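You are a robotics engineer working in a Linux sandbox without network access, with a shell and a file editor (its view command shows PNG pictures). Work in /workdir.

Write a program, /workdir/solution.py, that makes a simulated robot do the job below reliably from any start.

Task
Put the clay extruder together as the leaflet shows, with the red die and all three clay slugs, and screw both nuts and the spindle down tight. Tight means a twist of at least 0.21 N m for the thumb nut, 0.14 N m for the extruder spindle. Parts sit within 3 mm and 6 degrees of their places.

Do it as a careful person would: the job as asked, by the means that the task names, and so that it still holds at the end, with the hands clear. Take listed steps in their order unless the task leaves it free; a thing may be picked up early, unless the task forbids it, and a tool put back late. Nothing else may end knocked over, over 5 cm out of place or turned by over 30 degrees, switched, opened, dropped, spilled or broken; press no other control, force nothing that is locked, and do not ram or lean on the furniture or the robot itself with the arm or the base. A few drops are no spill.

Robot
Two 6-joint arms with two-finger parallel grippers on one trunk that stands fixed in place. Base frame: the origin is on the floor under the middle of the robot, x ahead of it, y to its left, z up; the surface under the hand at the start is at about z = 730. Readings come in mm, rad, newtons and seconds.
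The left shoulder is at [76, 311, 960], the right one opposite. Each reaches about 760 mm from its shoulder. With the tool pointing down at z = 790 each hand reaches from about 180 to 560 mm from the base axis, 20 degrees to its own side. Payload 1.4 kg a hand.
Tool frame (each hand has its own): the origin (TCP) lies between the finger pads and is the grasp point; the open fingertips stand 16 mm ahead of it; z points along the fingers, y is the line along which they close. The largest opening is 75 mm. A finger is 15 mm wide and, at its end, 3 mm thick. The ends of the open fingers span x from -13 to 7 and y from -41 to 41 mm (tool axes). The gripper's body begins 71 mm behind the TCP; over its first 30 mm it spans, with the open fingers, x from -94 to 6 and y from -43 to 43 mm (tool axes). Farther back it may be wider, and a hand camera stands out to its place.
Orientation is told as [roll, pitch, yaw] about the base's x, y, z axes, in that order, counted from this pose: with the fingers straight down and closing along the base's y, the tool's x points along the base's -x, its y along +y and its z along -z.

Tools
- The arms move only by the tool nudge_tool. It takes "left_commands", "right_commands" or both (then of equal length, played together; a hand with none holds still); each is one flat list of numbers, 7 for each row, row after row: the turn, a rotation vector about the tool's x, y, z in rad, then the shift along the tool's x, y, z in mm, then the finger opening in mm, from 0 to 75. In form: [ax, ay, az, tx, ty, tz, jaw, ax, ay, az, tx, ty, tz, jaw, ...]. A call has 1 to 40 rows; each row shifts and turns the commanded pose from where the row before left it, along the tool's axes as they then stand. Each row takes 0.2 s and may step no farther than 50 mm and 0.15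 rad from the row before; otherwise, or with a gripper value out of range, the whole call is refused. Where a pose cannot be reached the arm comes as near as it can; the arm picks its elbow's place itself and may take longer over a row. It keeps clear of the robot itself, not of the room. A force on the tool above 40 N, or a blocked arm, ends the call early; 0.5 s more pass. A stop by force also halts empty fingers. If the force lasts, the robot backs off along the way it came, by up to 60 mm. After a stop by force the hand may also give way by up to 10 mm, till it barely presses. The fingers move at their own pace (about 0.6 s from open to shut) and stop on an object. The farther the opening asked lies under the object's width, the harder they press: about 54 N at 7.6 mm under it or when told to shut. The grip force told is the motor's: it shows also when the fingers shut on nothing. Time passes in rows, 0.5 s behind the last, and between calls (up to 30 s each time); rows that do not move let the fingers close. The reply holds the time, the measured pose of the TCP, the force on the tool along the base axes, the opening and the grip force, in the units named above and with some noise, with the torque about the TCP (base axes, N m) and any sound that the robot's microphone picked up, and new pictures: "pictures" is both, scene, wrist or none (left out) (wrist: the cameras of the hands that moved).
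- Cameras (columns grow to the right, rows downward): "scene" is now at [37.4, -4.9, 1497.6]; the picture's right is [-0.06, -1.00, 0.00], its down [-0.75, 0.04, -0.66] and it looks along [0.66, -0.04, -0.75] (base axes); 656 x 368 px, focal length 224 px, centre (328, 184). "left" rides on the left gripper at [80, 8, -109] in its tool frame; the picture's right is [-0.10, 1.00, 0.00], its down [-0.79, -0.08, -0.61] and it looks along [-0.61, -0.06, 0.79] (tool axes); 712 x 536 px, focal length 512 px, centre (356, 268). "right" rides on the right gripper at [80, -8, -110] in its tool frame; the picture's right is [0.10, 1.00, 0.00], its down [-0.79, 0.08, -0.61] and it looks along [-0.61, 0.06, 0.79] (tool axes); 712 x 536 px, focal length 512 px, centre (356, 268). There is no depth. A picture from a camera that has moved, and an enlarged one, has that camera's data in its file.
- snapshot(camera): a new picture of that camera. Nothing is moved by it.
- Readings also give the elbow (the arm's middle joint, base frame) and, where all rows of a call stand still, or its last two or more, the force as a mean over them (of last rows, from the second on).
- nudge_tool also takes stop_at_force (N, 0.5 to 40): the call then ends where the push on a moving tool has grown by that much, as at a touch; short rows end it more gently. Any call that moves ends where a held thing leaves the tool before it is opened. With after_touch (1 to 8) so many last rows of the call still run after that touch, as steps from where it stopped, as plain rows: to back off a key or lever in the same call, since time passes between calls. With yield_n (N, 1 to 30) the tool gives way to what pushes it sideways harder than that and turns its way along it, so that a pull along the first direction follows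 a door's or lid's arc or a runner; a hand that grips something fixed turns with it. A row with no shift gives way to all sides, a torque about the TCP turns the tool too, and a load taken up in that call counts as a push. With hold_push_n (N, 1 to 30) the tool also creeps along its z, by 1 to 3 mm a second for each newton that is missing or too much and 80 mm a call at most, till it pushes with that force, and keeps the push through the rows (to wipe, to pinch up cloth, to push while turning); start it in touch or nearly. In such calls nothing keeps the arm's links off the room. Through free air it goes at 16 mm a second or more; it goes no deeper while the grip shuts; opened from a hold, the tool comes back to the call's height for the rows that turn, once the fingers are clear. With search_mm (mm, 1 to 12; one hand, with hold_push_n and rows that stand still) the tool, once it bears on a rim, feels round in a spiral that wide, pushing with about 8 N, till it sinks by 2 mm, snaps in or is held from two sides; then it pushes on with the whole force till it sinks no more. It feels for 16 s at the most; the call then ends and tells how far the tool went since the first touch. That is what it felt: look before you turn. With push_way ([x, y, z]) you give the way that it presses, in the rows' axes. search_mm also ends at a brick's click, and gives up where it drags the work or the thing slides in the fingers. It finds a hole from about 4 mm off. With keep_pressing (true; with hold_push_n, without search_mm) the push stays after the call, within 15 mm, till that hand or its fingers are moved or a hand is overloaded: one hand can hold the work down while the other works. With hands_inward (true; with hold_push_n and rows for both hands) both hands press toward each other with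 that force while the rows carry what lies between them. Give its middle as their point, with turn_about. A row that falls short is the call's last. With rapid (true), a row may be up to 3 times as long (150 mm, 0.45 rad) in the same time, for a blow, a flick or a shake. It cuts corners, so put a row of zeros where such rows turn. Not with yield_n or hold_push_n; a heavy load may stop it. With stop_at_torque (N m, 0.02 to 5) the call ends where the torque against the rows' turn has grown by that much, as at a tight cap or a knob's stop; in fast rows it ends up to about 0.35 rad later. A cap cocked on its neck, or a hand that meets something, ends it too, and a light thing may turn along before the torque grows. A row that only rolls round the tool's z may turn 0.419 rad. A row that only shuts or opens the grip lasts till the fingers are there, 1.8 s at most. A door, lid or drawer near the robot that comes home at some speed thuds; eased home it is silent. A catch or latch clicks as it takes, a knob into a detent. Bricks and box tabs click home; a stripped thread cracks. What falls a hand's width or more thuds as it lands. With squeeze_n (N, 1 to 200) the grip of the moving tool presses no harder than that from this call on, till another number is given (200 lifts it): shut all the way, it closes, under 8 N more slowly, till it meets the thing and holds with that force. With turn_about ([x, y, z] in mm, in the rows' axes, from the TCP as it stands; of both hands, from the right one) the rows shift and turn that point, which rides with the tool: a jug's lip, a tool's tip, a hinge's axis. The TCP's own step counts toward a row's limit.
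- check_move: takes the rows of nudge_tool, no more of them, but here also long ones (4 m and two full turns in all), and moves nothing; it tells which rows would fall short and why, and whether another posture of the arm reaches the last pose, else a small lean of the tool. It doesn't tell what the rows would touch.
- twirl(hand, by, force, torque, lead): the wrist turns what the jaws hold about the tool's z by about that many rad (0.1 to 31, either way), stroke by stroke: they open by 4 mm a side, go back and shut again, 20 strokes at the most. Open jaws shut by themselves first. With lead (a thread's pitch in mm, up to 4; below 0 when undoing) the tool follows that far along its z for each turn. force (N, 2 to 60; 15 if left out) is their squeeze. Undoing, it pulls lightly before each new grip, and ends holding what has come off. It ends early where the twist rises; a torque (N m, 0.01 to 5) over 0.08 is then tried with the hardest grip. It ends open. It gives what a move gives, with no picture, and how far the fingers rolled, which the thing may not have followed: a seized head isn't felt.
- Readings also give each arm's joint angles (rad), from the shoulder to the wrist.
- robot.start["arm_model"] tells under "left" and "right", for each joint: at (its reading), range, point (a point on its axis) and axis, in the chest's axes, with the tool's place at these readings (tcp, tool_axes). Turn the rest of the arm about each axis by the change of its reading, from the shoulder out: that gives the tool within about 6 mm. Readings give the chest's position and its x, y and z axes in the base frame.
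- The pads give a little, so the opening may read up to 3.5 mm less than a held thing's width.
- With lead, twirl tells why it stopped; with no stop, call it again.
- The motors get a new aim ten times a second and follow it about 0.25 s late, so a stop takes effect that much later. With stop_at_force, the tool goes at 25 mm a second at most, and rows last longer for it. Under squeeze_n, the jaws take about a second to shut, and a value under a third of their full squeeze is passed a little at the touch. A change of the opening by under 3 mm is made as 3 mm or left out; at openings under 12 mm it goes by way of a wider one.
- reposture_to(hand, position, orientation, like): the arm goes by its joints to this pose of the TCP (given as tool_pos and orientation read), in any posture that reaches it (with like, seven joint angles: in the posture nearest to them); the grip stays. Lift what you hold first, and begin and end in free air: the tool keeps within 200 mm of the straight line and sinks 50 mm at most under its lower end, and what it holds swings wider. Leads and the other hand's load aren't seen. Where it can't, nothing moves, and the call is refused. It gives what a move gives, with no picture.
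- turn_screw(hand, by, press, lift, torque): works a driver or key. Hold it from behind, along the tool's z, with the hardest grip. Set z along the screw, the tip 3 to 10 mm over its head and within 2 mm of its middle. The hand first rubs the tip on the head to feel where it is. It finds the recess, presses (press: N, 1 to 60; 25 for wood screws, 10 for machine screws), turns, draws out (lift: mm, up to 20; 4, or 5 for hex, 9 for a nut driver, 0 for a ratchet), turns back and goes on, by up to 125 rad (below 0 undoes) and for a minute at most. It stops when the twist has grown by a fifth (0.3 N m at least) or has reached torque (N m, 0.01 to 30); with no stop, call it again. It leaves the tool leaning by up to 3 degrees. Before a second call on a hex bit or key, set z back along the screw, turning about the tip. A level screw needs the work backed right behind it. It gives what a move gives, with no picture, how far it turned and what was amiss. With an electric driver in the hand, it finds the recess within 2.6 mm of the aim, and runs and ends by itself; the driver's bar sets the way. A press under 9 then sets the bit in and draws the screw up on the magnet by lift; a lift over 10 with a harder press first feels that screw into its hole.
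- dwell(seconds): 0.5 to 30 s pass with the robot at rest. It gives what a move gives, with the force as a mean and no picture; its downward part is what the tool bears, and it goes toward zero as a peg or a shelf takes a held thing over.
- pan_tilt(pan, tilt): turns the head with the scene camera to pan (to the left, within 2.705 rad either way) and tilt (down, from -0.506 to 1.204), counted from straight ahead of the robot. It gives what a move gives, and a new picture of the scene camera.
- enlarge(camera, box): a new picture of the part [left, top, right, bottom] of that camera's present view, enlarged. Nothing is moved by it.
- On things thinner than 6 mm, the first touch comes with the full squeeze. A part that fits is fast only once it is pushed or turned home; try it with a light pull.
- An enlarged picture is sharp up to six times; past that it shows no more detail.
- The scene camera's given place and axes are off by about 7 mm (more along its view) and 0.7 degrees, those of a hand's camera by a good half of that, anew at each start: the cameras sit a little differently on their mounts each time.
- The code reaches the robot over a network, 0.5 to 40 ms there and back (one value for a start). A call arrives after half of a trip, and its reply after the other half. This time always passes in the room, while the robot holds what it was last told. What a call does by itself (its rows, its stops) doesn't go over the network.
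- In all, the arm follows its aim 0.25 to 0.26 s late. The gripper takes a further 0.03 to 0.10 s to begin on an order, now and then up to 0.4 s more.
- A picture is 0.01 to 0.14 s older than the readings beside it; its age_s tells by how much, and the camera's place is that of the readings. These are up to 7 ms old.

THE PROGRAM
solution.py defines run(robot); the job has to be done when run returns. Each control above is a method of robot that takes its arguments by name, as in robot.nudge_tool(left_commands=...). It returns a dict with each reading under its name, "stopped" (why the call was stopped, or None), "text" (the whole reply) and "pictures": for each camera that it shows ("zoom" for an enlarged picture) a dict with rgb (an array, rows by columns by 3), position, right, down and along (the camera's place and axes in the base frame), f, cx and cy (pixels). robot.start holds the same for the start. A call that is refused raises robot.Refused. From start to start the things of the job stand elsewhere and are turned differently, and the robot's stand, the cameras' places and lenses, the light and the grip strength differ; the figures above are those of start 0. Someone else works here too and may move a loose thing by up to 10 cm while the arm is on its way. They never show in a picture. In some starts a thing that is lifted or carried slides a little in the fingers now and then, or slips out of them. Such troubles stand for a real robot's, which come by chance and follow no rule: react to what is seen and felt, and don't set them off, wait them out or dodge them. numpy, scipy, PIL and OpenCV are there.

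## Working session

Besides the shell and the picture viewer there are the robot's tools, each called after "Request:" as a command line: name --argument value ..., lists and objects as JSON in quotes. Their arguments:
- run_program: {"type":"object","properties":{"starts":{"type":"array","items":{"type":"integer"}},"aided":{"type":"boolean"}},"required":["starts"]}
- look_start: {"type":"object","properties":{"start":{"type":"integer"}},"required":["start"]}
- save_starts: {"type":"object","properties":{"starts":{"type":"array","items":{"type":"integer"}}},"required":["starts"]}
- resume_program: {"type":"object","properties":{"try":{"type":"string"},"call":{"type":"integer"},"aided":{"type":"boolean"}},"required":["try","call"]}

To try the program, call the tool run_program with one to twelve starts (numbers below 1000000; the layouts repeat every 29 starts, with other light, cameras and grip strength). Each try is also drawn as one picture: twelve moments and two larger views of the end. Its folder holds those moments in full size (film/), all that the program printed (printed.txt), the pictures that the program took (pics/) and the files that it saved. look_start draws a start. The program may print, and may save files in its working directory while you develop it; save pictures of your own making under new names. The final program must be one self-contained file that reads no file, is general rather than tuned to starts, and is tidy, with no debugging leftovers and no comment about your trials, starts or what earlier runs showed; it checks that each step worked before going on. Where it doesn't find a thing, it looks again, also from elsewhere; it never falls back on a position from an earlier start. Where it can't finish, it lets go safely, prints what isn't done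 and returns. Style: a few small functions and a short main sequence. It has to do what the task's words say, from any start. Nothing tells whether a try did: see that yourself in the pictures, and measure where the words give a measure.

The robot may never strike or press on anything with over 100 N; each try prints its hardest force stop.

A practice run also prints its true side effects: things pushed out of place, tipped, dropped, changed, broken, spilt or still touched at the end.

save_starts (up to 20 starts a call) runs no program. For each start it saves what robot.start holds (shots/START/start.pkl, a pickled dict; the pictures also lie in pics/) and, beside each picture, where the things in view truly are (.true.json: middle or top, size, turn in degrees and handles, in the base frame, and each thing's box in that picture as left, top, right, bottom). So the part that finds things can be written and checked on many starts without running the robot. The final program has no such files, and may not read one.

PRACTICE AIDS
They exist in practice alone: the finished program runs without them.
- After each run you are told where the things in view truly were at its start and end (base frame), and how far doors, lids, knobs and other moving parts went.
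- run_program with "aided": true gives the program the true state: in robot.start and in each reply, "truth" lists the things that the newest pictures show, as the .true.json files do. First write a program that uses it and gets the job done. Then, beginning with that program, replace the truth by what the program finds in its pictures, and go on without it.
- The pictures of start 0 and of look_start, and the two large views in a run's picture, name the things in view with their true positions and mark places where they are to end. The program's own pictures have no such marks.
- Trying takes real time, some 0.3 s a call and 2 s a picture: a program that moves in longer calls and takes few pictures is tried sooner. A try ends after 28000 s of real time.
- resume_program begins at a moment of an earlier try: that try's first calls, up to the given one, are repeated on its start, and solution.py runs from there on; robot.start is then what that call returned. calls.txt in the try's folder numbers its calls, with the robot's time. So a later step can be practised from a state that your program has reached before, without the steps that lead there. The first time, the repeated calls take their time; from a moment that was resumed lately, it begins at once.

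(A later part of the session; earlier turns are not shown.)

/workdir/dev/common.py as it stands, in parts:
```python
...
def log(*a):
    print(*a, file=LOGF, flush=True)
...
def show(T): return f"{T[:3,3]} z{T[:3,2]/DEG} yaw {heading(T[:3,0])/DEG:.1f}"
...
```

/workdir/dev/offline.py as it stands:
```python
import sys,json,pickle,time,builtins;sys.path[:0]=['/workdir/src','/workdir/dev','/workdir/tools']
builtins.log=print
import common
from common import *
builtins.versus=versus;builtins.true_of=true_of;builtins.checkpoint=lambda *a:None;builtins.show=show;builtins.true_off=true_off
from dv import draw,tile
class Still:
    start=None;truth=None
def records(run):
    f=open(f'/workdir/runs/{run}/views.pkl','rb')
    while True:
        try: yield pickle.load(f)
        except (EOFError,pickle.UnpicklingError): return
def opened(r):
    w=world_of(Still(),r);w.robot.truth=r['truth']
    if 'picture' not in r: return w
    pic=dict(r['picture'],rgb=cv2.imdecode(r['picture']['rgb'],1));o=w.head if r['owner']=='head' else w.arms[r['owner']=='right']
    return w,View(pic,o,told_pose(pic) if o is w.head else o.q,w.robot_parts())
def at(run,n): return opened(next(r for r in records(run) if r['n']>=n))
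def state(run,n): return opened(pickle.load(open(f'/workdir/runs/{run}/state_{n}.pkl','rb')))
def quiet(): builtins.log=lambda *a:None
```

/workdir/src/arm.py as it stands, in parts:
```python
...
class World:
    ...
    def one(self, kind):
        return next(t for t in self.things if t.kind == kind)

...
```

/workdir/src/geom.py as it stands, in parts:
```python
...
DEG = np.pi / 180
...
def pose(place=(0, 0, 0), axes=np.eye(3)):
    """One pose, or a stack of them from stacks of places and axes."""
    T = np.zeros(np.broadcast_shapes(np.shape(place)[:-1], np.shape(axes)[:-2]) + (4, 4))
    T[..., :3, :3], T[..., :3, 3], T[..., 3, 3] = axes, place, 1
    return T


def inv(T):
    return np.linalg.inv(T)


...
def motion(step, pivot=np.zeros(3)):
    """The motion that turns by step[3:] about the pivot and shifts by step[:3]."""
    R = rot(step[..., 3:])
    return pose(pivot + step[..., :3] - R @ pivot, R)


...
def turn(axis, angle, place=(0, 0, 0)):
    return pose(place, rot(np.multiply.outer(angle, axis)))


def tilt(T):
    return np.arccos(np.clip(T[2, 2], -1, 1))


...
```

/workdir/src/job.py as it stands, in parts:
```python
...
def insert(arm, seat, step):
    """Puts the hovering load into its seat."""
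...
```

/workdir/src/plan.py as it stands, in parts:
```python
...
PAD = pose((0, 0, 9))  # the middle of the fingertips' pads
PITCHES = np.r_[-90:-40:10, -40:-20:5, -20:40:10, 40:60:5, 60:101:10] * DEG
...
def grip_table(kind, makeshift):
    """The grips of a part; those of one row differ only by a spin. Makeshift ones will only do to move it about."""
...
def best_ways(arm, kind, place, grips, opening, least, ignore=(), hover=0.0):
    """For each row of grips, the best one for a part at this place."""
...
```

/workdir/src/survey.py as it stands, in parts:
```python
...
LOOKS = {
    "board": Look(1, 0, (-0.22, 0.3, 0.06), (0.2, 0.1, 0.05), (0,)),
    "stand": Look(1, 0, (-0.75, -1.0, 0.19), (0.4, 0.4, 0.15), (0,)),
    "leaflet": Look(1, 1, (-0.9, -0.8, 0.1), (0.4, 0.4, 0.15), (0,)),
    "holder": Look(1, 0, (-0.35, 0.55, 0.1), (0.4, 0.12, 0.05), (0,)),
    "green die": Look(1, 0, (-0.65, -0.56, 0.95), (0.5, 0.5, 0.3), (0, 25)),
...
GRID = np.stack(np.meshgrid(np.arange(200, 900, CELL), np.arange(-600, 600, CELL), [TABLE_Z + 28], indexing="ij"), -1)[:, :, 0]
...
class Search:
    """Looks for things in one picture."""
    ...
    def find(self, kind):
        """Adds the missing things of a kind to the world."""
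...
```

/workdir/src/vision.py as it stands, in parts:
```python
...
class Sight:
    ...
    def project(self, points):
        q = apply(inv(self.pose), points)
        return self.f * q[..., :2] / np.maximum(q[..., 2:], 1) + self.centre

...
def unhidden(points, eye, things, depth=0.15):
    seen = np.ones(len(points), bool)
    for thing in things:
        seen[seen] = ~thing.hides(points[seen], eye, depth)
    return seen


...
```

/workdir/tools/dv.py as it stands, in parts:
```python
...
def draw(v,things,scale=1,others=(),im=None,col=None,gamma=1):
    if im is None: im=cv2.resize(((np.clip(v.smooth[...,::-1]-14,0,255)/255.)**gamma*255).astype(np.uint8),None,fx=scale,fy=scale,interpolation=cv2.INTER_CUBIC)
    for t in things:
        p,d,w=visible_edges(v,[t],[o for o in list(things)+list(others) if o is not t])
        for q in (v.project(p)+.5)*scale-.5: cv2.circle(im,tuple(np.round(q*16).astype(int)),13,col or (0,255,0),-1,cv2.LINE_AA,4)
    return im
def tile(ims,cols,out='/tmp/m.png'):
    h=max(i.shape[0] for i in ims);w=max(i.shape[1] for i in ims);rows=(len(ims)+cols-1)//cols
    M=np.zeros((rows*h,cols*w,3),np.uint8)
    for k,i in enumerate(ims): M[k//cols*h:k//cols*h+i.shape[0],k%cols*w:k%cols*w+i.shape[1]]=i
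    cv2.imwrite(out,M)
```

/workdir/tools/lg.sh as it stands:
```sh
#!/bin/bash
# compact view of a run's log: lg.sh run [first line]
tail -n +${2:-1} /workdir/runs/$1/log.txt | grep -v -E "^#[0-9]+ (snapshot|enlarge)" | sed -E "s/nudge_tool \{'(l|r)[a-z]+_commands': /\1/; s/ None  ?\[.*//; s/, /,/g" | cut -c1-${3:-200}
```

```bash
cd /workdir && sed -n 985,1009p runs/033_start2/log.txt | grep -v enlarge | sed 's/np.float64//g' | cut -c1-300; cat > /tmp/a.py <<'E'
import sys;sys.path.insert(0,'/workdir/dev')
from offline import *
ims=[]
for r in records('033_start2'):
    if r['by']=='approach' and 480<r['n']<510:
        w,v=opened(r); print(r['n'],r['owner'],v.size)
        im=draw(v,[t for t in w.things if t.kind=='nut'],1,w.things)
        s=500/im.shape[0]; ims.append(cv2.resize(im,None,fx=s,fy=s))
    if r['by']=='update' and 184<r['n']<198:
        w,v=opened(r); print(r['n'],r['owner'],v.size)
        im=draw(v,[w.one('stand')],1,w.things)
        s=500/im.shape[0]; ims.append(cv2.resize(im,None,fx=s,fy=s))
tile(ims,1)
w=state('033_start2',674)
for t in w.things: print(t.kind,t.middle,round(tilt(t.pose)/DEG),t.resting)
E
OMP_NUM_THREADS=1 python /tmp/a.py
```

```text
FETCH nut [629.2 -30.5 750.1] tilt 31 TRUE d[-11.8  -5.5   6.1] tilt 48 right 1.02 55.0 pitch 70 False
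#496 nudge_tool {'right_commands': 1} t=587.5 [277.5, -423.7, 999.7] F[0.0, -0.9, -0.6] M[0.04, 0.01, -0.01] o=42.8 g=0.0 None  [5.4s]
#497 nudge_tool {'right_commands': 21} t=592.3 [608.9, -68.1, 796.8] F[-2.1, 0.2, -0.1] M[0.01, -0.02, -0.05] o=42.8 g=0.0 None  [6.9s]
  close nut [((0.29), (0.66), 45), ((0.18), (0.51), 35), ((0.19), (0.53), 33), ((0.3), (0.68), 45), ((0.29), (0.67), 45), ((0.14), (0.56), 41), ((0.29), (0.67), 45), ((0.21), (0.56), 35), ((0.04), (0.43), 87), ((0.09), (0.41), 7)]
#499 snapshot scene [3.1s]
  follow board 0.7 0.39 [0.04 0.04]
  follow green die 1.0 0.63 [0.01 0.01]
  follow yellow die 1.0 0.64 [ 0.02 -0.01]
  follow nut 0.79 0.42 [-0.   -0.02]
  follow stand 0.65 0.28 [ 0.01 -0.01]
  seen nut [636.5 -35.2 748.5] tilt 45 TRUE d[ -4.5 -10.2   4.5] tilt 48 shift [ 7.34 -4.67 -1.68] [ 6.93 14.32] moved []
FETCH nut [426.5 -74.6 751.5] tilt 0 TRUE d[-2.5 -4.6  0.5] tilt 0 right 0.98 55.0 pitch -35 False
197 head [2624 1104]
498 right [712 536]
table [600.   0. 715.] 0 True
board [517.79 -40.36 735.99] 0 True
stand [517.59 -40.2  834.69] 0 True
wall [ 500.   -782.71  750.  ] 0 True
leaflet [876.96 -37.2  862.5 ] 0 True
holder [ 481.49 -325.64  759.  ] 0 True
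green die [595.69 252.54 749.05] 0 True
yellow die [443.51 253.48 749.05] 0 True
nut [636.5  -35.16 748.46] 45 True
die [517.63 -40.22 802.69] 0 False
barrel [517.58 -40.19 841.69] 0 False
slug [517.52 -40.18 820.69] 0 False
slug [517.52 -40.17 842.69] 0 False
slug [517.52 -40.17 864.69] 0 False
piston [517.52 -40.17 887.19] 0 False
spindle [ 556.03 -389.67  750.41] 71 True
yoke [517.49 -40.16 912.79] 0 False
nut [516.94 -96.15 926.22] 0 False
```

View /tmp/m.png

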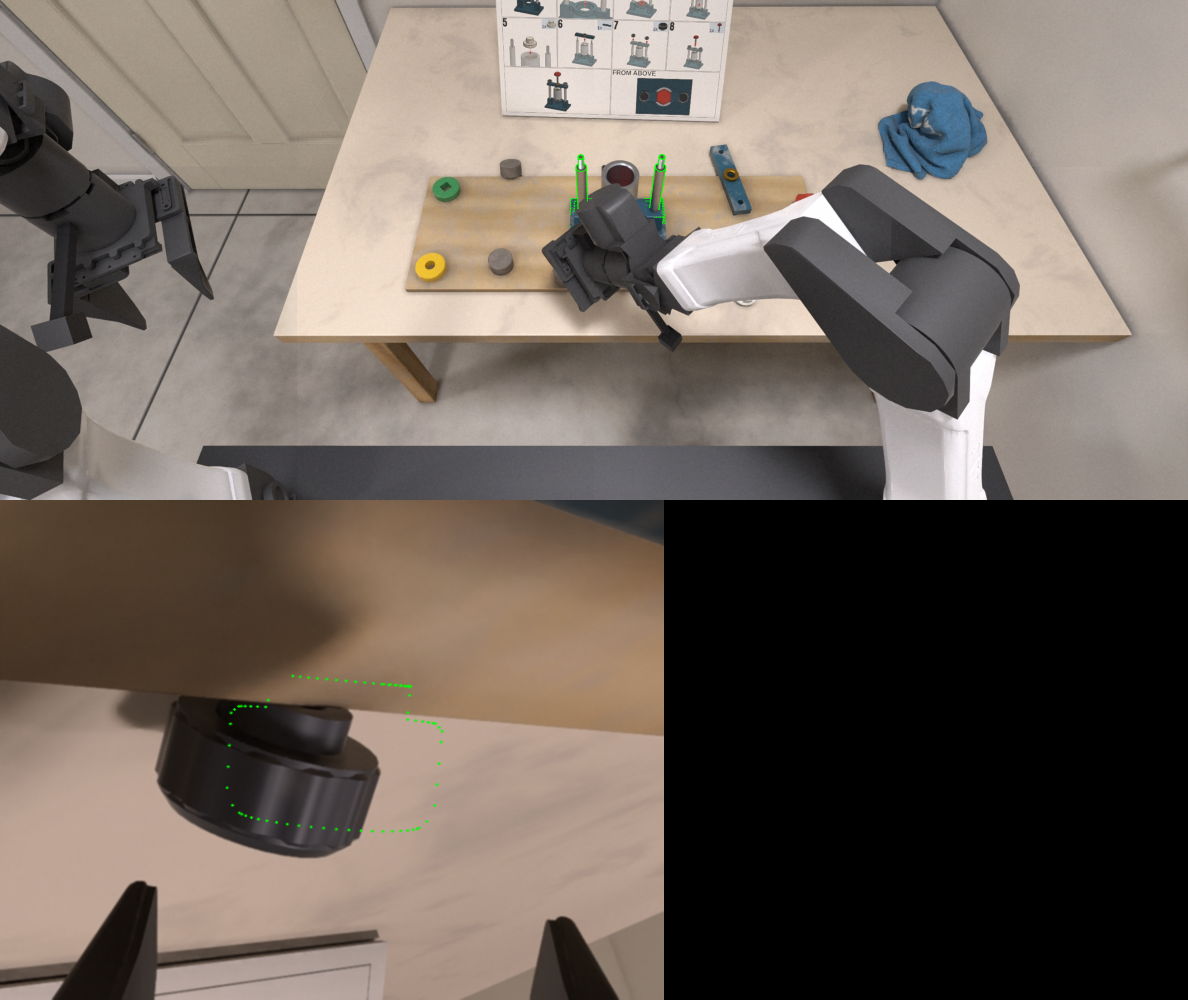

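```bash
cd /workdir && cat dev/dry.py dev/tlook.py && cat > /tmp/a.py <<'E'
import sys;sys.path.insert(0,'/workdir/dev')
from offline import *
w=state('033_start2',674)
nut=[t for t in w.things if t.kind=='nut' and t.resting][0]
print(show(nut.pose))
for roll in (0,-14,14):
  for arm in w.arms:
    G=grip_table('nut',False)@PAD@turn(Z,0)@inv(PAD)
    P=np.r_[PITCHES,PITCHES]
    # roll about the axis across both the part's axis and the closing line
    c=(G@PAD)[...,:3,3]; ax=np.cross(G[...,:3,1],Z)
    G=motion(np.concatenate([0*ax,ax*roll*DEG],-1),np.array([0,0,12.]))@G
    ways=best_ways(arm,'nut',nut.pose,G,43,55,[arm.other])
    print(roll,arm.name,[(round(p/DEG),round(float(x.merit),2)) for p,x in zip(P,ways) if x.merit])
goal=w.one('stand').pose@pose((-56,0,181.5))
for arm in w.arms:
    ways=best_ways(arm,'nut',goal,grip_table('nut',False),33,30,[nut,arm.other],9.5)
    print('put',arm.name,[(round(p/DEG),round(float(x.merit),2)) for p,x in zip(P,ways) if x.merit])
E
OMP_NUM_THREADS=1 python /tmp/a.py
```

```text
import sys;sys.path.insert(0,'/workdir/dev')
from scenes import *
for n in map(int,sys.argv[1:]):
    f=f'/tmp/world{n}.pkl';w,v=scene(n)
    if not os.path.exists(f):
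        Search(w,v).find('board');s=Search(w,v)
        for k in LOOKS: s.find(k)
        pickle.dump([(t.kind,t.pose) for t in w.things],open(f,'wb'));print(n,'found:',__import__('tsurvey').compare(w))
    w.things=[Thing(*t) for t in pickle.load(open(f,'rb'))];w.things.append(Thing('wall',pose((500,w.one('board').middle[1]-740,0))))
    out=f'{n:2d}';t0=time.process_time()
    for st in STEPS:
        seat=w.one('stand').pose@pose((st.x,0,st.z));parts=[t for t in w.things if t.kind==st.kind and t.resting]
        if not parts: out+=f' {st.kind} MISSING';w.things.append(Thing(st.kind,shifted(seat,-st.fall*Z),resting=False));continue
        c=best(choose(w,p,seat,st.hover) for p in parts);out+=f' {st.kind[:3]} {c.arm.name[0] if c.arm else "-"}{c.merit:.1f}'
        if c.merit<.4:
            m,c2,rest=max((choose_relay(w,p,seat,st.hover) for p in parts),key=lambda f:f[0]);out+=f'(RELAY {m:.1f})'
            c=c2 or c
        w.things.remove(c.part or parts[0]);p=Thing(st.kind,shifted(seat,-st.fall*Z),resting=False);w.things.append(p)
        if st.kind in THREADS:
            try: a=longest_arc(w,p);out+=f'[{a.arm.name[0]}{4*len(a.yaws)-4}]'
            except Trouble: out+='[NO ARC]'
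            p.pose=shifted(p.pose,-THREADS[st.kind].length*Z)
    print(out,f'{time.process_time()-t0:.0f}s',flush=True)
import sys;sys.path.insert(0,'/workdir/dev')
from offline import *
if '-v' not in sys.argv: quiet()
ims=[]
for n,wide,zoom,i,tr in pickle.load(open('/tmp/looks.pkl','rb')):
    w,v=opened(zoom);t=w.things[i];t0=time.process_time()
    st=w.one('stand');d=st.middle-true_of(w,'stand',st.middle)[0] if true_of(w,'stand',st.middle) else np.zeros(3)
    sc,T=close_fit(w,v,t);u=t.at(T)
    print(n,t.kind,f'{time.process_time()-t0:.1f}s score {sc:.2f} tilt {tilt(t.pose)/DEG:.0f} -> {tilt(T)/DEG:.0f} true {tr[2]} moved',u.middle-t.middle,'err',u.middle-tr[0]-d)
    if tr[2]>5 and t.kind!='spindle': ims.append(draw(v,[u],0.5,gamma=.6))
tile(ims,5)
[629.74 -34.78 741.79] z[40.76 -2.25 40.21] yaw 58.3
0 left []
0 right []
-14 left []
-14 right [(80, 0.73)]
14 left []
14 right []
put left [(-70, 0.98), (-60, 0.86), (-50, 0.83), (-40, 0.86), (-35, 0.83), (-30, 0.57), (-25, 0.24), (30, 1.03), (40, 1.04), (45, 1.05), (50, 1.05), (55, 1.06), (60, 1.06), (70, 1.07), (80, 1.07), (90, 1.04), (-80, 0.8), (-70, 0.97), (-60, 0.84), (-50, 0.83), (-40, 0.86), (-35, 0.83), (-30, 0.57), (30, 1.02), (40, 1.04), (45, 1.05), (50, 1.05), (55, 1.06), (60, 1.06), (70, 1.07), (80, 1.07), (90, 1.04)]
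put right [(-70, 0.89), (-60, 0.97), (-50, 0.65), (30, 0.83), (40, 1.04), (45, 1.04), (50, 1.05), (55, 1.05), (60, 1.06), (70, 1.07), (80, 1.07), (90, 1.03), (-70, 0.89), (-60, 0.97), (-50, 0.61), (30, 0.8), (40, 1.03), (45, 1.04), (50, 1.05), (55, 1.05), (60, 1.06), (70, 1.07), (80, 1.07), (90, 1.03)]
```

```bash
cd /workdir && for s in 22 17 2; do ls -l --time-style=full-iso runs/033_start$s/state_* | awk '{print $7}' | sort | sed -n '1p;$p' | cut -c1-8 | tr '\n' ' '; python - <<E
import re,collections
c=collections.Counter();n=collections.Counter()
for l in open('runs/033_start$s/log.txt'):
    m=re.match(r'#\d+ (\w+) (\w*).*\[([\d.]+)s\]',l)
    if m: k=m[1]+(' '+m[2] if m[1]!='nudge_tool' else '');c[k]+=float(m[3]);n[k]+=1
print({k:(n[k],round(v)) for k,v in c.items()},round(sum(c.values())))
E
grep CHECKPOINT runs/033_start$s/log.txt | tail -1; done; du -sh runs/033*; df -h /workdir | tail -1; nproc; free -m
```

```text
10:01:21 10:47:53 {'pan_tilt ': (1, 3), 'nudge_tool': (516, 3041), 'snapshot scene': (22, 72), 'enlarge scene': (134, 109), 'snapshot left': (7, 8), 'snapshot right': (7, 9), 'enlarge left': (73, 116), 'enlarge right': (95, 122)} 3481
CHECKPOINT mounted 730 223
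10:01:39 10:14:24 {'pan_tilt ': (1, 2), 'nudge_tool': (156, 692), 'snapshot scene': (19, 71), 'enlarge scene': (154, 133), 'snapshot left': (7, 8), 'snapshot right': (7, 9), 'enlarge left': (35, 47), 'enlarge right': (23, 49)} 1012
CHECKPOINT taken 319 199
10:01:51 10:35:47 {'pan_tilt ': (1, 2), 'nudge_tool': (296, 1721), 'snapshot scene': (27, 87), 'enlarge scene': (326, 234), 'snapshot left': (7, 9), 'snapshot right': (7, 10), 'enlarge left': (36, 61), 'enlarge right': (65, 83)} 2207
CHECKPOINT second nut 674 241
160M	runs/033_start17
356M	runs/033_start2
274M	runs/033_start22
/dev/vda        252G  3.9G   78G   5% /
2
               total        used        free      shared  buff/cache   available
Mem:            3984         331        3339          13         541        3652
Swap:              0           0           0
```

```bash
cd /workdir && cat > tools/tm.py <<'E'
import re,sys
for run in sys.argv[1:]:
    t0=0;real=0;n=0;t=0;out=[]
    for l in open(f'/workdir/runs/{run}/log.txt'):
        m=re.match(r'#\d+ (\w+).*\[([\d.]+)s\]',l)
        if m:
            real+=float(m[2]);n+=1
            k=re.search(r' t=([\d.]+)',l)
            if k:t=float(k[1])
        if l.startswith('CHECKPOINT'):
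            out.append(f"{l.split()[1][:6]}:{t-t0:.0f}/{real:.0f}");t0=t;real=0
    print(run,' '.join(out),f'end:{t-t0:.0f}/{real:.0f}')
E
python tools/tm.py 033_start22 033_start2 033_start17;  tools/lg.sh 033_start22 | awk '/CHECKPOINT first nut/{f=1} f' | awk '/ARC/{f=1} f' | head -60 | cut -c1-170
```

```text
033_start22 red:85/136 taken:44/80 mounte:26/73 barrel:0/0 taken:35/54 mounte:25/46 first:0/0 taken:34/46 mounte:24/45 second:0/0 taken:31/38 mounte:25/49 third:0/0 taken:30/52 mounte:26/66 piston:0/0 taken:27/48 mounte:25/63 yoke:0/0 taken:26/43 mounte:32/90 first:0/0 taken:32/53 mounte:19/56 second:219/669 taken:26/55 mounte:23/81 spindl:235/754 taken:22/46 mounte:52/133 end:234/705
033_start2 red:87/151 taken:49/96 mounte:25/66 barrel:0/0 taken:33/48 mounte:27/58 first:0/0 taken:68/99 mounte:25/54 second:0/0 taken:34/63 mounte:27/56 third:0/0 taken:31/61 mounte:31/60 piston:0/0 taken:48/73 mounte:26/66 yoke:0/0 taken:36/68 mounte:24/70 first:0/0 taken:50/93 mounte:20/57 second:232/786 end:86/182
033_start17 red:83/139 taken:46/87 mounte:23/60 barrel:0/0 taken:96/121 mounte:31/66 first:0/0 taken:29/45 mounte:44/96 second:0/0 taken:30/55 taken:69/113 end:134/229
ARC right 40.0 156 (np.int64(12),np.float64(55.0))
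#401 l19} t=553.1 [267.0,420.6,996.5] F[0.5,-0.7,0.2] M[-0.05,0.0,0.04] o=75.0 g=0.0
#402 r1} t=554.0 [451.9,-81.8,972.5] F[-0.6,-1.7,-0.6] M[-0.02,-0.01,-0.02] o=42.0 g=0.1
#403 r27} t=560.1 [443.0,-127.4,981.9] F[2.4,0.0,0.9] M[-0.01,0.02,-0.05] o=42.0 g=0.1
  anchor right 0.79 [-0.85  2.23  0.3   0.07 -0.84  0.11] [0.06 0.09 0.43]
  knob 0.75 [ 0.63 -0.43 -0.2  -0.01 -0.33 -0.  ] 181.5 TRUE [-0.  0.  0.] yaw -68.0 tilt 0 stand ([470.0,-35.0,834.0],-90.0,0)
#405 r10} t=562.9 [464.2,-96.6,941.1] F[0.0,-1.6,0.7] M[-0.02,0.03,-0.03] o=42.0 g=0.1
#406 r14} t=566.2 [469.8,-86.8,943.8] F[-1.0,-1.9,-0.3] M[-0.02,0.0,0.0] o=42.0 g=0.0
  anchor right 0.9 [ 0.39  1.12  0.15 -0.14  0.29 -0.15] [0.06 0.11 0.29]
  knob 0.84 [ 0.07 -0.24  0.17 -0.01 -0.14  0.  ] 181.4 TRUE [ 0.  -0.   0.1] yaw -68.0 tilt 0 stand ([470.0,-35.0,834.0],-90.0,0)
#408 r11} t=569.3 [463.8,-94.6,940.7] F[-0.7,-1.4,-1.0] M[0.01,0.03,0.02] o=42.0 g=0.2
  anchor right 0.77 [-0.25  0.57  1.02  0.16  0.08  0.3 ] [0.06 0.08 0.33]
  knob 0.8 [ 0.15 -0.09 -0.28  0.08 -0.01  0.  ] 181.5 TRUE [ 0. -0.  0.] yaw -68.0 tilt 0 stand ([470.0,-35.0,834.0],-90.0,0)
#410 r10} t=572.2 [469.4,-100.2,943.0] F[-1.8,-0.8,-0.7] M[-0.02,-0.03,0.02] o=42.0 g=0.1
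  anchor right 0.79 [-0.82 -1.31  0.81  0.22 -0.12 -0.07] [0.07 0.09 0.38]
  knob 0.79 [-0.21 -0.16 -0.33  0.27 -0.22  0.  ] 181.4 TRUE [ 0.  -0.   0.2] yaw -68.0 tilt 0 stand ([470.0,-35.0,834.0],-90.0,0)
  errors [-0.8  -1.28  0.81 -0.26  0.6   1.02  0.34  1.1   0.15]
#412 r1} t=573.3 [469.3,-102.9,943.0] F[-1.9,0.1,0.8] M[-0.01,-0.03,0.01] o=42.0 g=0.1
#413 r1,'squeeze_n': 22} t=574.7 [468.8,-102.6,942.2] F[-4.4,-0.2,0.0] M[0.02,-0.11,-0.04] o=29.1 g=22.9
#414 r20,'stop_at_torque': 0.2} t=579.2 [470.6,-88.2,942.4] F[-2.5,-2.2,0.2] M[0.02,-0.1,0.02] o=29.1 g=22.2
#415 r1} t=580.1 [470.5,-87.9,942.1] F[-0.3,-1.9,-1.1] M[-0.02,0.0,-0.01] o=42.1 g=0.0
  STROKE 0 True 156.0
#416 r20} t=584.6 [468.9,-102.8,943.0] F[-2.7,0.0,-0.1] M[0.04,0.02,-0.03] o=42.1 g=0.0
  anchor right 0.75 [-1.3  -0.74  0.31  0.21 -0.38 -0.06] [0.07 0.09 0.38]
  knob 0.8 [ 0.24  0.09  0.04 -0.12  0.17  0.  ] 180.6 TRUE [ 0.  -0.  -0.1] yaw 136.0 tilt 0 stand ([470.0,-35.0,834.0],-90.0,0)
  errors [-1.02 -0.99  0.56 -0.48  0.89  0.77  0.13  1.39 -0.09]
#418 r1} t=585.6 [469.0,-102.8,943.2] F[-0.9,-0.9,-0.1] M[0.0,-0.02,0.01] o=42.1 g=0.0
#419 r1,'squeeze_n': 22} t=587.1 [468.7,-102.6,942.9] F[2.1,-0.5,1.4] M[-0.05,0.15,0.03] o=29.0 g=22.3
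#420 r20,'stop_at_torque': 0.2} t=591.8 [471.0,-89.2,943.3] F[1.7,0.6,0.9] M[0.0,0.01,0.04] o=29.0 g=22.3
#421 r1} t=592.7 [470.6,-88.5,941.7] F[1.4,0.6,0.8] M[-0.06,0.0,-0.01] o=42.0 g=0.0
  STROKE 1 True 156.0
#422 r20} t=597.2 [468.5,-102.9,941.3] F[-3.3,-0.2,-0.5] M[-0.02,0.01,-0.01] o=42.0 g=0.0
  anchor right 0.77 [-0.65 -0.64  0.1   0.19 -0.04 -0.61] [0.07 0.09 0.33]
  knob 0.78 [ 0.06  0.06 -0.08  0.41  0.38  0.  ] 180.1 TRUE [ 0.  -0.   0.4] yaw -20.0 tilt 0 stand ([470.0,-35.0,834.0],-90.0,0)
  errors [-0.83 -0.8   0.33 -0.29  1.08  0.54  0.31  1.58 -0.32]
#424 r1} t=598.5 [468.8,-102.4,941.2] F[-1.5,-1.3,-0.1] M[-0.02,-0.02,0.0] o=42.0 g=0.2
#425 r1,'squeeze_n': 22} t=600.0 [468.7,-102.6,942.3] F[-0.7,0.3,-0.1] M[0.01,0.03,0.05] o=29.1 g=18.4
#426 r20,'stop_at_torque': 0.2} t=604.7 [470.4,-88.2,942.3] F[-2.6,-4.6,-0.7] M[0.16,-0.1,0.03] o=29.1 g=17.5
#427 r1} t=605.6 [470.7,-87.7,942.2] F[0.0,0.2,0.3] M[0.0,-0.01,0.0] o=42.2 g=0.0
  STROKE 2 True 156.0
#428 r20} t=610.1 [468.6,-102.5,941.8] F[-3.2,-0.6,-1.3] M[-0.01,0.06,-0.02] o=42.2 g=0.1
  anchor right 0.79 [-0.82 -0.6   0.43  0.14 -0.   -0.5 ] [0.07 0.09 0.34]
  knob 0.85 [ 0.   -0.03  0.03  0.3   0.19  0.  ] 179.5 TRUE [ 0. -0. -0.] yaw -176.0 tilt 0 stand ([470.0,-35.0,834.0],-90.0,0)
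  errors [-0.82 -0.69  0.38 -0.29  1.19  0.59  0.32  1.69 -0.27]
#430 r1} t=611.2 [470.1,-102.4,942.0] F[-2.4,0.2,-0.1] M[-0.01,0.01,0.0] o=42.2 g=0.1
#431 r1,'squeeze_n': 22} t=612.5 [468.2,-101.6,941.6] F[1.1,0.0,1.2] M[-0.02,0.04,0.04] o=29.1 g=21.2
#432 r20,'stop_at_torque': 0.2} t=617.0 [470.9,-88.8,941.1] F[-2.8,-3.5,0.8] M[0.2,-0.08,0.05] o=29.1 g=21.6
#433 r1} t=617.7 [471.2,-87.9,940.8] F[0.3,0.9,0.2] M[0.01,-0.02,-0.02] o=42.1 g=0.0
  STROKE 3 True 156.0
#434 r20} t=622.2 [468.4,-103.0,940.8] F[-3.5,-0.5,0.1] M[0.02,0.01,-0.02] o=42.1 g=0.1
  anchor right 0.78 [-0.96 -0.47  0.37  0.2  -0.19 -0.21] [0.07 0.09 0.36]
  knob 0.84 [ 0.08 -0.06  0.04  0.41  0.15  0.  ] 179.0 TRUE [ 0.  -0.   0.5] yaw 27.0 tilt 0 stand ([470.0,-35.0,834.0],-90.0,0)
  errors [-0.88 -0.56  0.37 -0.34  1.31  0.59  0.27  1.81 -0.28]
#436 r1} t=623.3 [470.0,-101.8,941.9] F[-2.0,-0.1,0.4] M[0.01,0.01,0.03] o=42.1 g=0.1
#437 r1,'squeeze_n': 22} t=624.8 [468.5,-102.2,940.7] F[-2.9,0.0,-0.4] M[0.04,-0.18,-0.03] o=29.0 g=21.9
#438 r20,'stop_at_torque': 0.2} t=629.3 [470.5,-88.1,940.7] F[-1.2,-2.4,-0.2] M[0.1,-0.04,-0.02] o=29.0 g=22.3
#439 r1} t=630.2 [470.9,-86.5,939.5] F[-1.4,-0.8,-0.9] M[0.01,0.01,-0.03] o=42.0 g=0.0
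  STROKE 4 True 156.0
#440 r20} t=634.8 [468.9,-101.6,940.1] F[-2.8,-0.4,-0.8] M[-0.02,0.0,0.0] o=42.0 g=0.0
  anchor right 0.78 [-0.82 -0.06  0.46  0.17  0.04 -0.53] [0.07 0.1  0.34]
```

```bash
cd /workdir && for d in runs/032_*; do echo $d $(stat -c '%w' $d/log.txt | cut -c12-19) $(stat -c '%y' $d/log.txt | cut -c12-19); done; for r in 031 030 029 028 027; do ls -d runs/${r}_* | wc -l; done; ls runs | cut -c1-3 | uniq -c | awk '$1>3'
```

```text
runs/032_start1 09:25:48 09:32:01
runs/032_start14 09:25:48 09:31:45
runs/032_start15 09:26:18 09:32:36
runs/032_start2 09:25:48 09:33:15
runs/032_start26 09:26:18 09:33:13
runs/032_start9 09:25:50 09:35:15
8
8
12
2
1
      6 007
     12 029
      8 030
      8 031
      6 032
```

```bash
cd /workdir && for d in runs/029_*; do echo -n "$(stat -c '%w' $d/printed.txt | cut -c12-19)/$(stat -c '%w' $d | cut -c12-19) $(ls $d | head -3 | tr '\n' ' ')"; echo; done | head -12; ls runs/033_start22 | head -30; ls runs/033_start22/pics | wc -l; cat > /tmp/a.py <<'E'
import sys;sys.path.insert(0,'/workdir/dev')
from offline import *
import resource
quiet()
print(resource.getrusage(0).ru_maxrss/1000)
r=next(records('033_start2'))
w,v=opened(r)
print(resource.getrusage(0).ru_maxrss/1000)
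t0=time.process_time()
Search(w,v).find('board');s=Search(w,v)
for k in LOOKS: s.find(k); print(k,resource.getrusage(0).ru_maxrss/1000,round(time.process_time()-t0,1))
E
OMP_NUM_THREADS=1 python /tmp/a.py
```

```text
08:39:37/08:39:37 calls.txt film film.png 
08:38:15/08:38:14 calls.txt film film.png 
08:38:59/08:38:58 calls.txt film film.png 
08:39:36/08:39:35 calls.txt film film.png 
08:38:56/08:38:56 calls.txt film film.png 
08:38:17/08:38:17 calls.txt film film.png 
08:39:43/08:39:42 calls.txt film film.png 
08:39:01/08:39:00 calls.txt film film.png 
08:39:34/08:39:34 calls.txt film film.png 
08:38:54/08:38:53 calls.txt film film.png 
08:38:15/08:38:14 calls.txt film film.png 
08:38:18/08:38:17 calls.txt film film.png 
calls.txt
film
film.png
log.txt
pics
printed.txt
solution.py
state_115.pkl
state_132.pkl
state_159.pkl
state_176.pkl
state_203.pkl
state_222.pkl
state_249.pkl
state_268.pkl
state_292.pkl
state_310.pkl
state_334.pkl
state_358.pkl
state_384.pkl
state_400.pkl
state_48.pkl
state_510.pkl
state_536.pkl
state_554.pkl
state_677.pkl
state_701.pkl
state_71.pkl
state_730.pkl
state_89.pkl
684
85.864
204.076
board 401.664 3.6
stand 530.312 16.8
leaflet 530.312 28.5
holder 530.312 28.8
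green die 530.312 30.2
yellow die 530.312 31.7
spindle 530.312 47.2
die 530.312 50.3
yoke 530.312 66.1
barrel 530.312 75.2
piston 530.312 79.3
slug 530.312 83.2
nut 530.312 86.7
```

```bash
cd /workdir && sed -n 314,345p runs/033_start17/log.txt | grep -v enlarge | grep -v close | cut -c1-200; cat runs/033_*/log.txt | grep follow | awk '{n=NF; k=$2; if ($3=="die") {s=$4;e=$5} else {s=$3;e=$4}; r=e/(s<1?s:1); if (r<0.3) print k,s,e}' | sort | uniq -c | sort -k2 | head -70
```

```text
FETCH barrel [396.3 282.8 801.4] tilt 90 TRUE d[-22.7   8.8  17.4] tilt 0 left 1.0 55.0 pitch -70 False
#123 nudge_tool {'right_commands': 40} t=213.9 [275.9, -431.8, 995.2] F[-0.5, 0.7, -0.8] M[0.0, 0.02, 0.0] o=69.0 g=0.0 None  [28.6s]
#124 nudge_tool {'right_commands': 1} t=214.6 [275.9, -431.9, 995.2] F[-0.6, 0.1, -0.2] M[-0.02, 0.01, -0.02] o=69.0 g=0.2 None  [1.4s]
#125 nudge_tool {'left_commands': 1} t=215.5 [278.0, 426.7, 997.1] F[0.1, 0.1, -0.3] M[0.01, 0.0, 0.01] o=68.5 g=0.0 None  [0.9s]
#126 nudge_tool {'left_commands': 12} t=218.5 [362.2, 307.8, 863.6] F[1.6, -0.2, 0.1] M[0.06, 0.02, 0.02] o=68.5 g=0.1 None  [2.9s]
#128 snapshot scene [2.3s]
  follow leaflet 0.53 0.24 [-0. -0.]
  follow holder 0.93 0.45 [ 0.   -0.03]
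  follow green die 0.44 0.28 [-0.13  0.21]
  follow yellow die 0.43 0.08 [0.03 0.04]
  follow yoke 0.96 0.56 [-0.  0.]
  follow piston 1.0 0.48 [-0.01 -0.04]
  follow slug 1.0 0.56 [ 0.   -0.01]
  follow slug 1.0 0.54 [ 0.07 -0.1 ]
  follow slug 1.0 0.51 [-0.02 -0.02]
  follow nut 0.79 0.44 [-0.03  0.  ]
  follow nut 0.79 0.44 [-0.01 -0.03]
  seed board [428. -72. 758.] 0.44 [465.14  63.85 736.01] 0
  follow stand 0.79 0.37 [ 0.   -0.03]
  seed spindle [ 448. -296.  758.] 0.44 [ 430.39 -332.03  744.05] 79
  seen barrel [406.  280.6 789.9] tilt 1 TRUE d[-13.    6.6   5.9] tilt 0 shift [  9.68  -2.16 -11.53] [63.27 90.98] moved ['spindle', 'board']
FETCH barrel [406.  280.6 789.9] tilt 1 TRUE d[-13.    6.6   5.9] tilt 0 right 1.04 55.0 pitch 60 False
      1 board 0.45 0.13
      1 board 0.47 0.13
      1 board 0.49 0.07
      1 board 0.51 0.14
      1 green 0.39 0.1
      1 nut 0.99 0.28
      1 nut 1.0 0.27
      1 nut 1.0 0.28
      1 slug 0.41 0.09
      1 slug 0.68 0.04
      1 slug 0.79 0.13
      1 spindle 0.39 0.0
      1 spindle 0.49 0.0
      1 spindle 0.73 0.14
      1 stand 0.35 0.06
      1 stand 0.37 0.0
      1 stand 0.4 0.08
      1 stand 0.48 0.13
      1 yellow 0.43 0.08
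```

```bash
cd /workdir && cat > /tmp/a.py <<'E'
import sys;sys.path.insert(0,'/workdir/dev')
from offline import *
ims=[]
for run,lo,hi in(('033_start2',184,198),('033_start17',113,123),('033_start17',128,138)):
  for r in records(run):
    if r['n']>hi: break
    if r['by']=='update' and lo<r['n']:
        w,v=opened(r); print(r['n'],r['owner'],v.size)
        im=draw(v,[],0.4)
        P=GRID[::2,::2].reshape(-1,3)
        for depth,col in((-20,(255,0,0)),(-0.1,(0,255,0))):
            h=~unhidden(P,v.eye,v.blockers,depth)
            for q in v.project(P[h])*.4: cv2.circle(im,tuple(q.astype(int)),1,col,-1)
        ims.append(im[:330,150:900])
tile(ims,2)
E
OMP_NUM_THREADS=1 python /tmp/a.py
```

```text
197 head [2624 1104]
122 head [2624  736]
136 head [2624  736]
```

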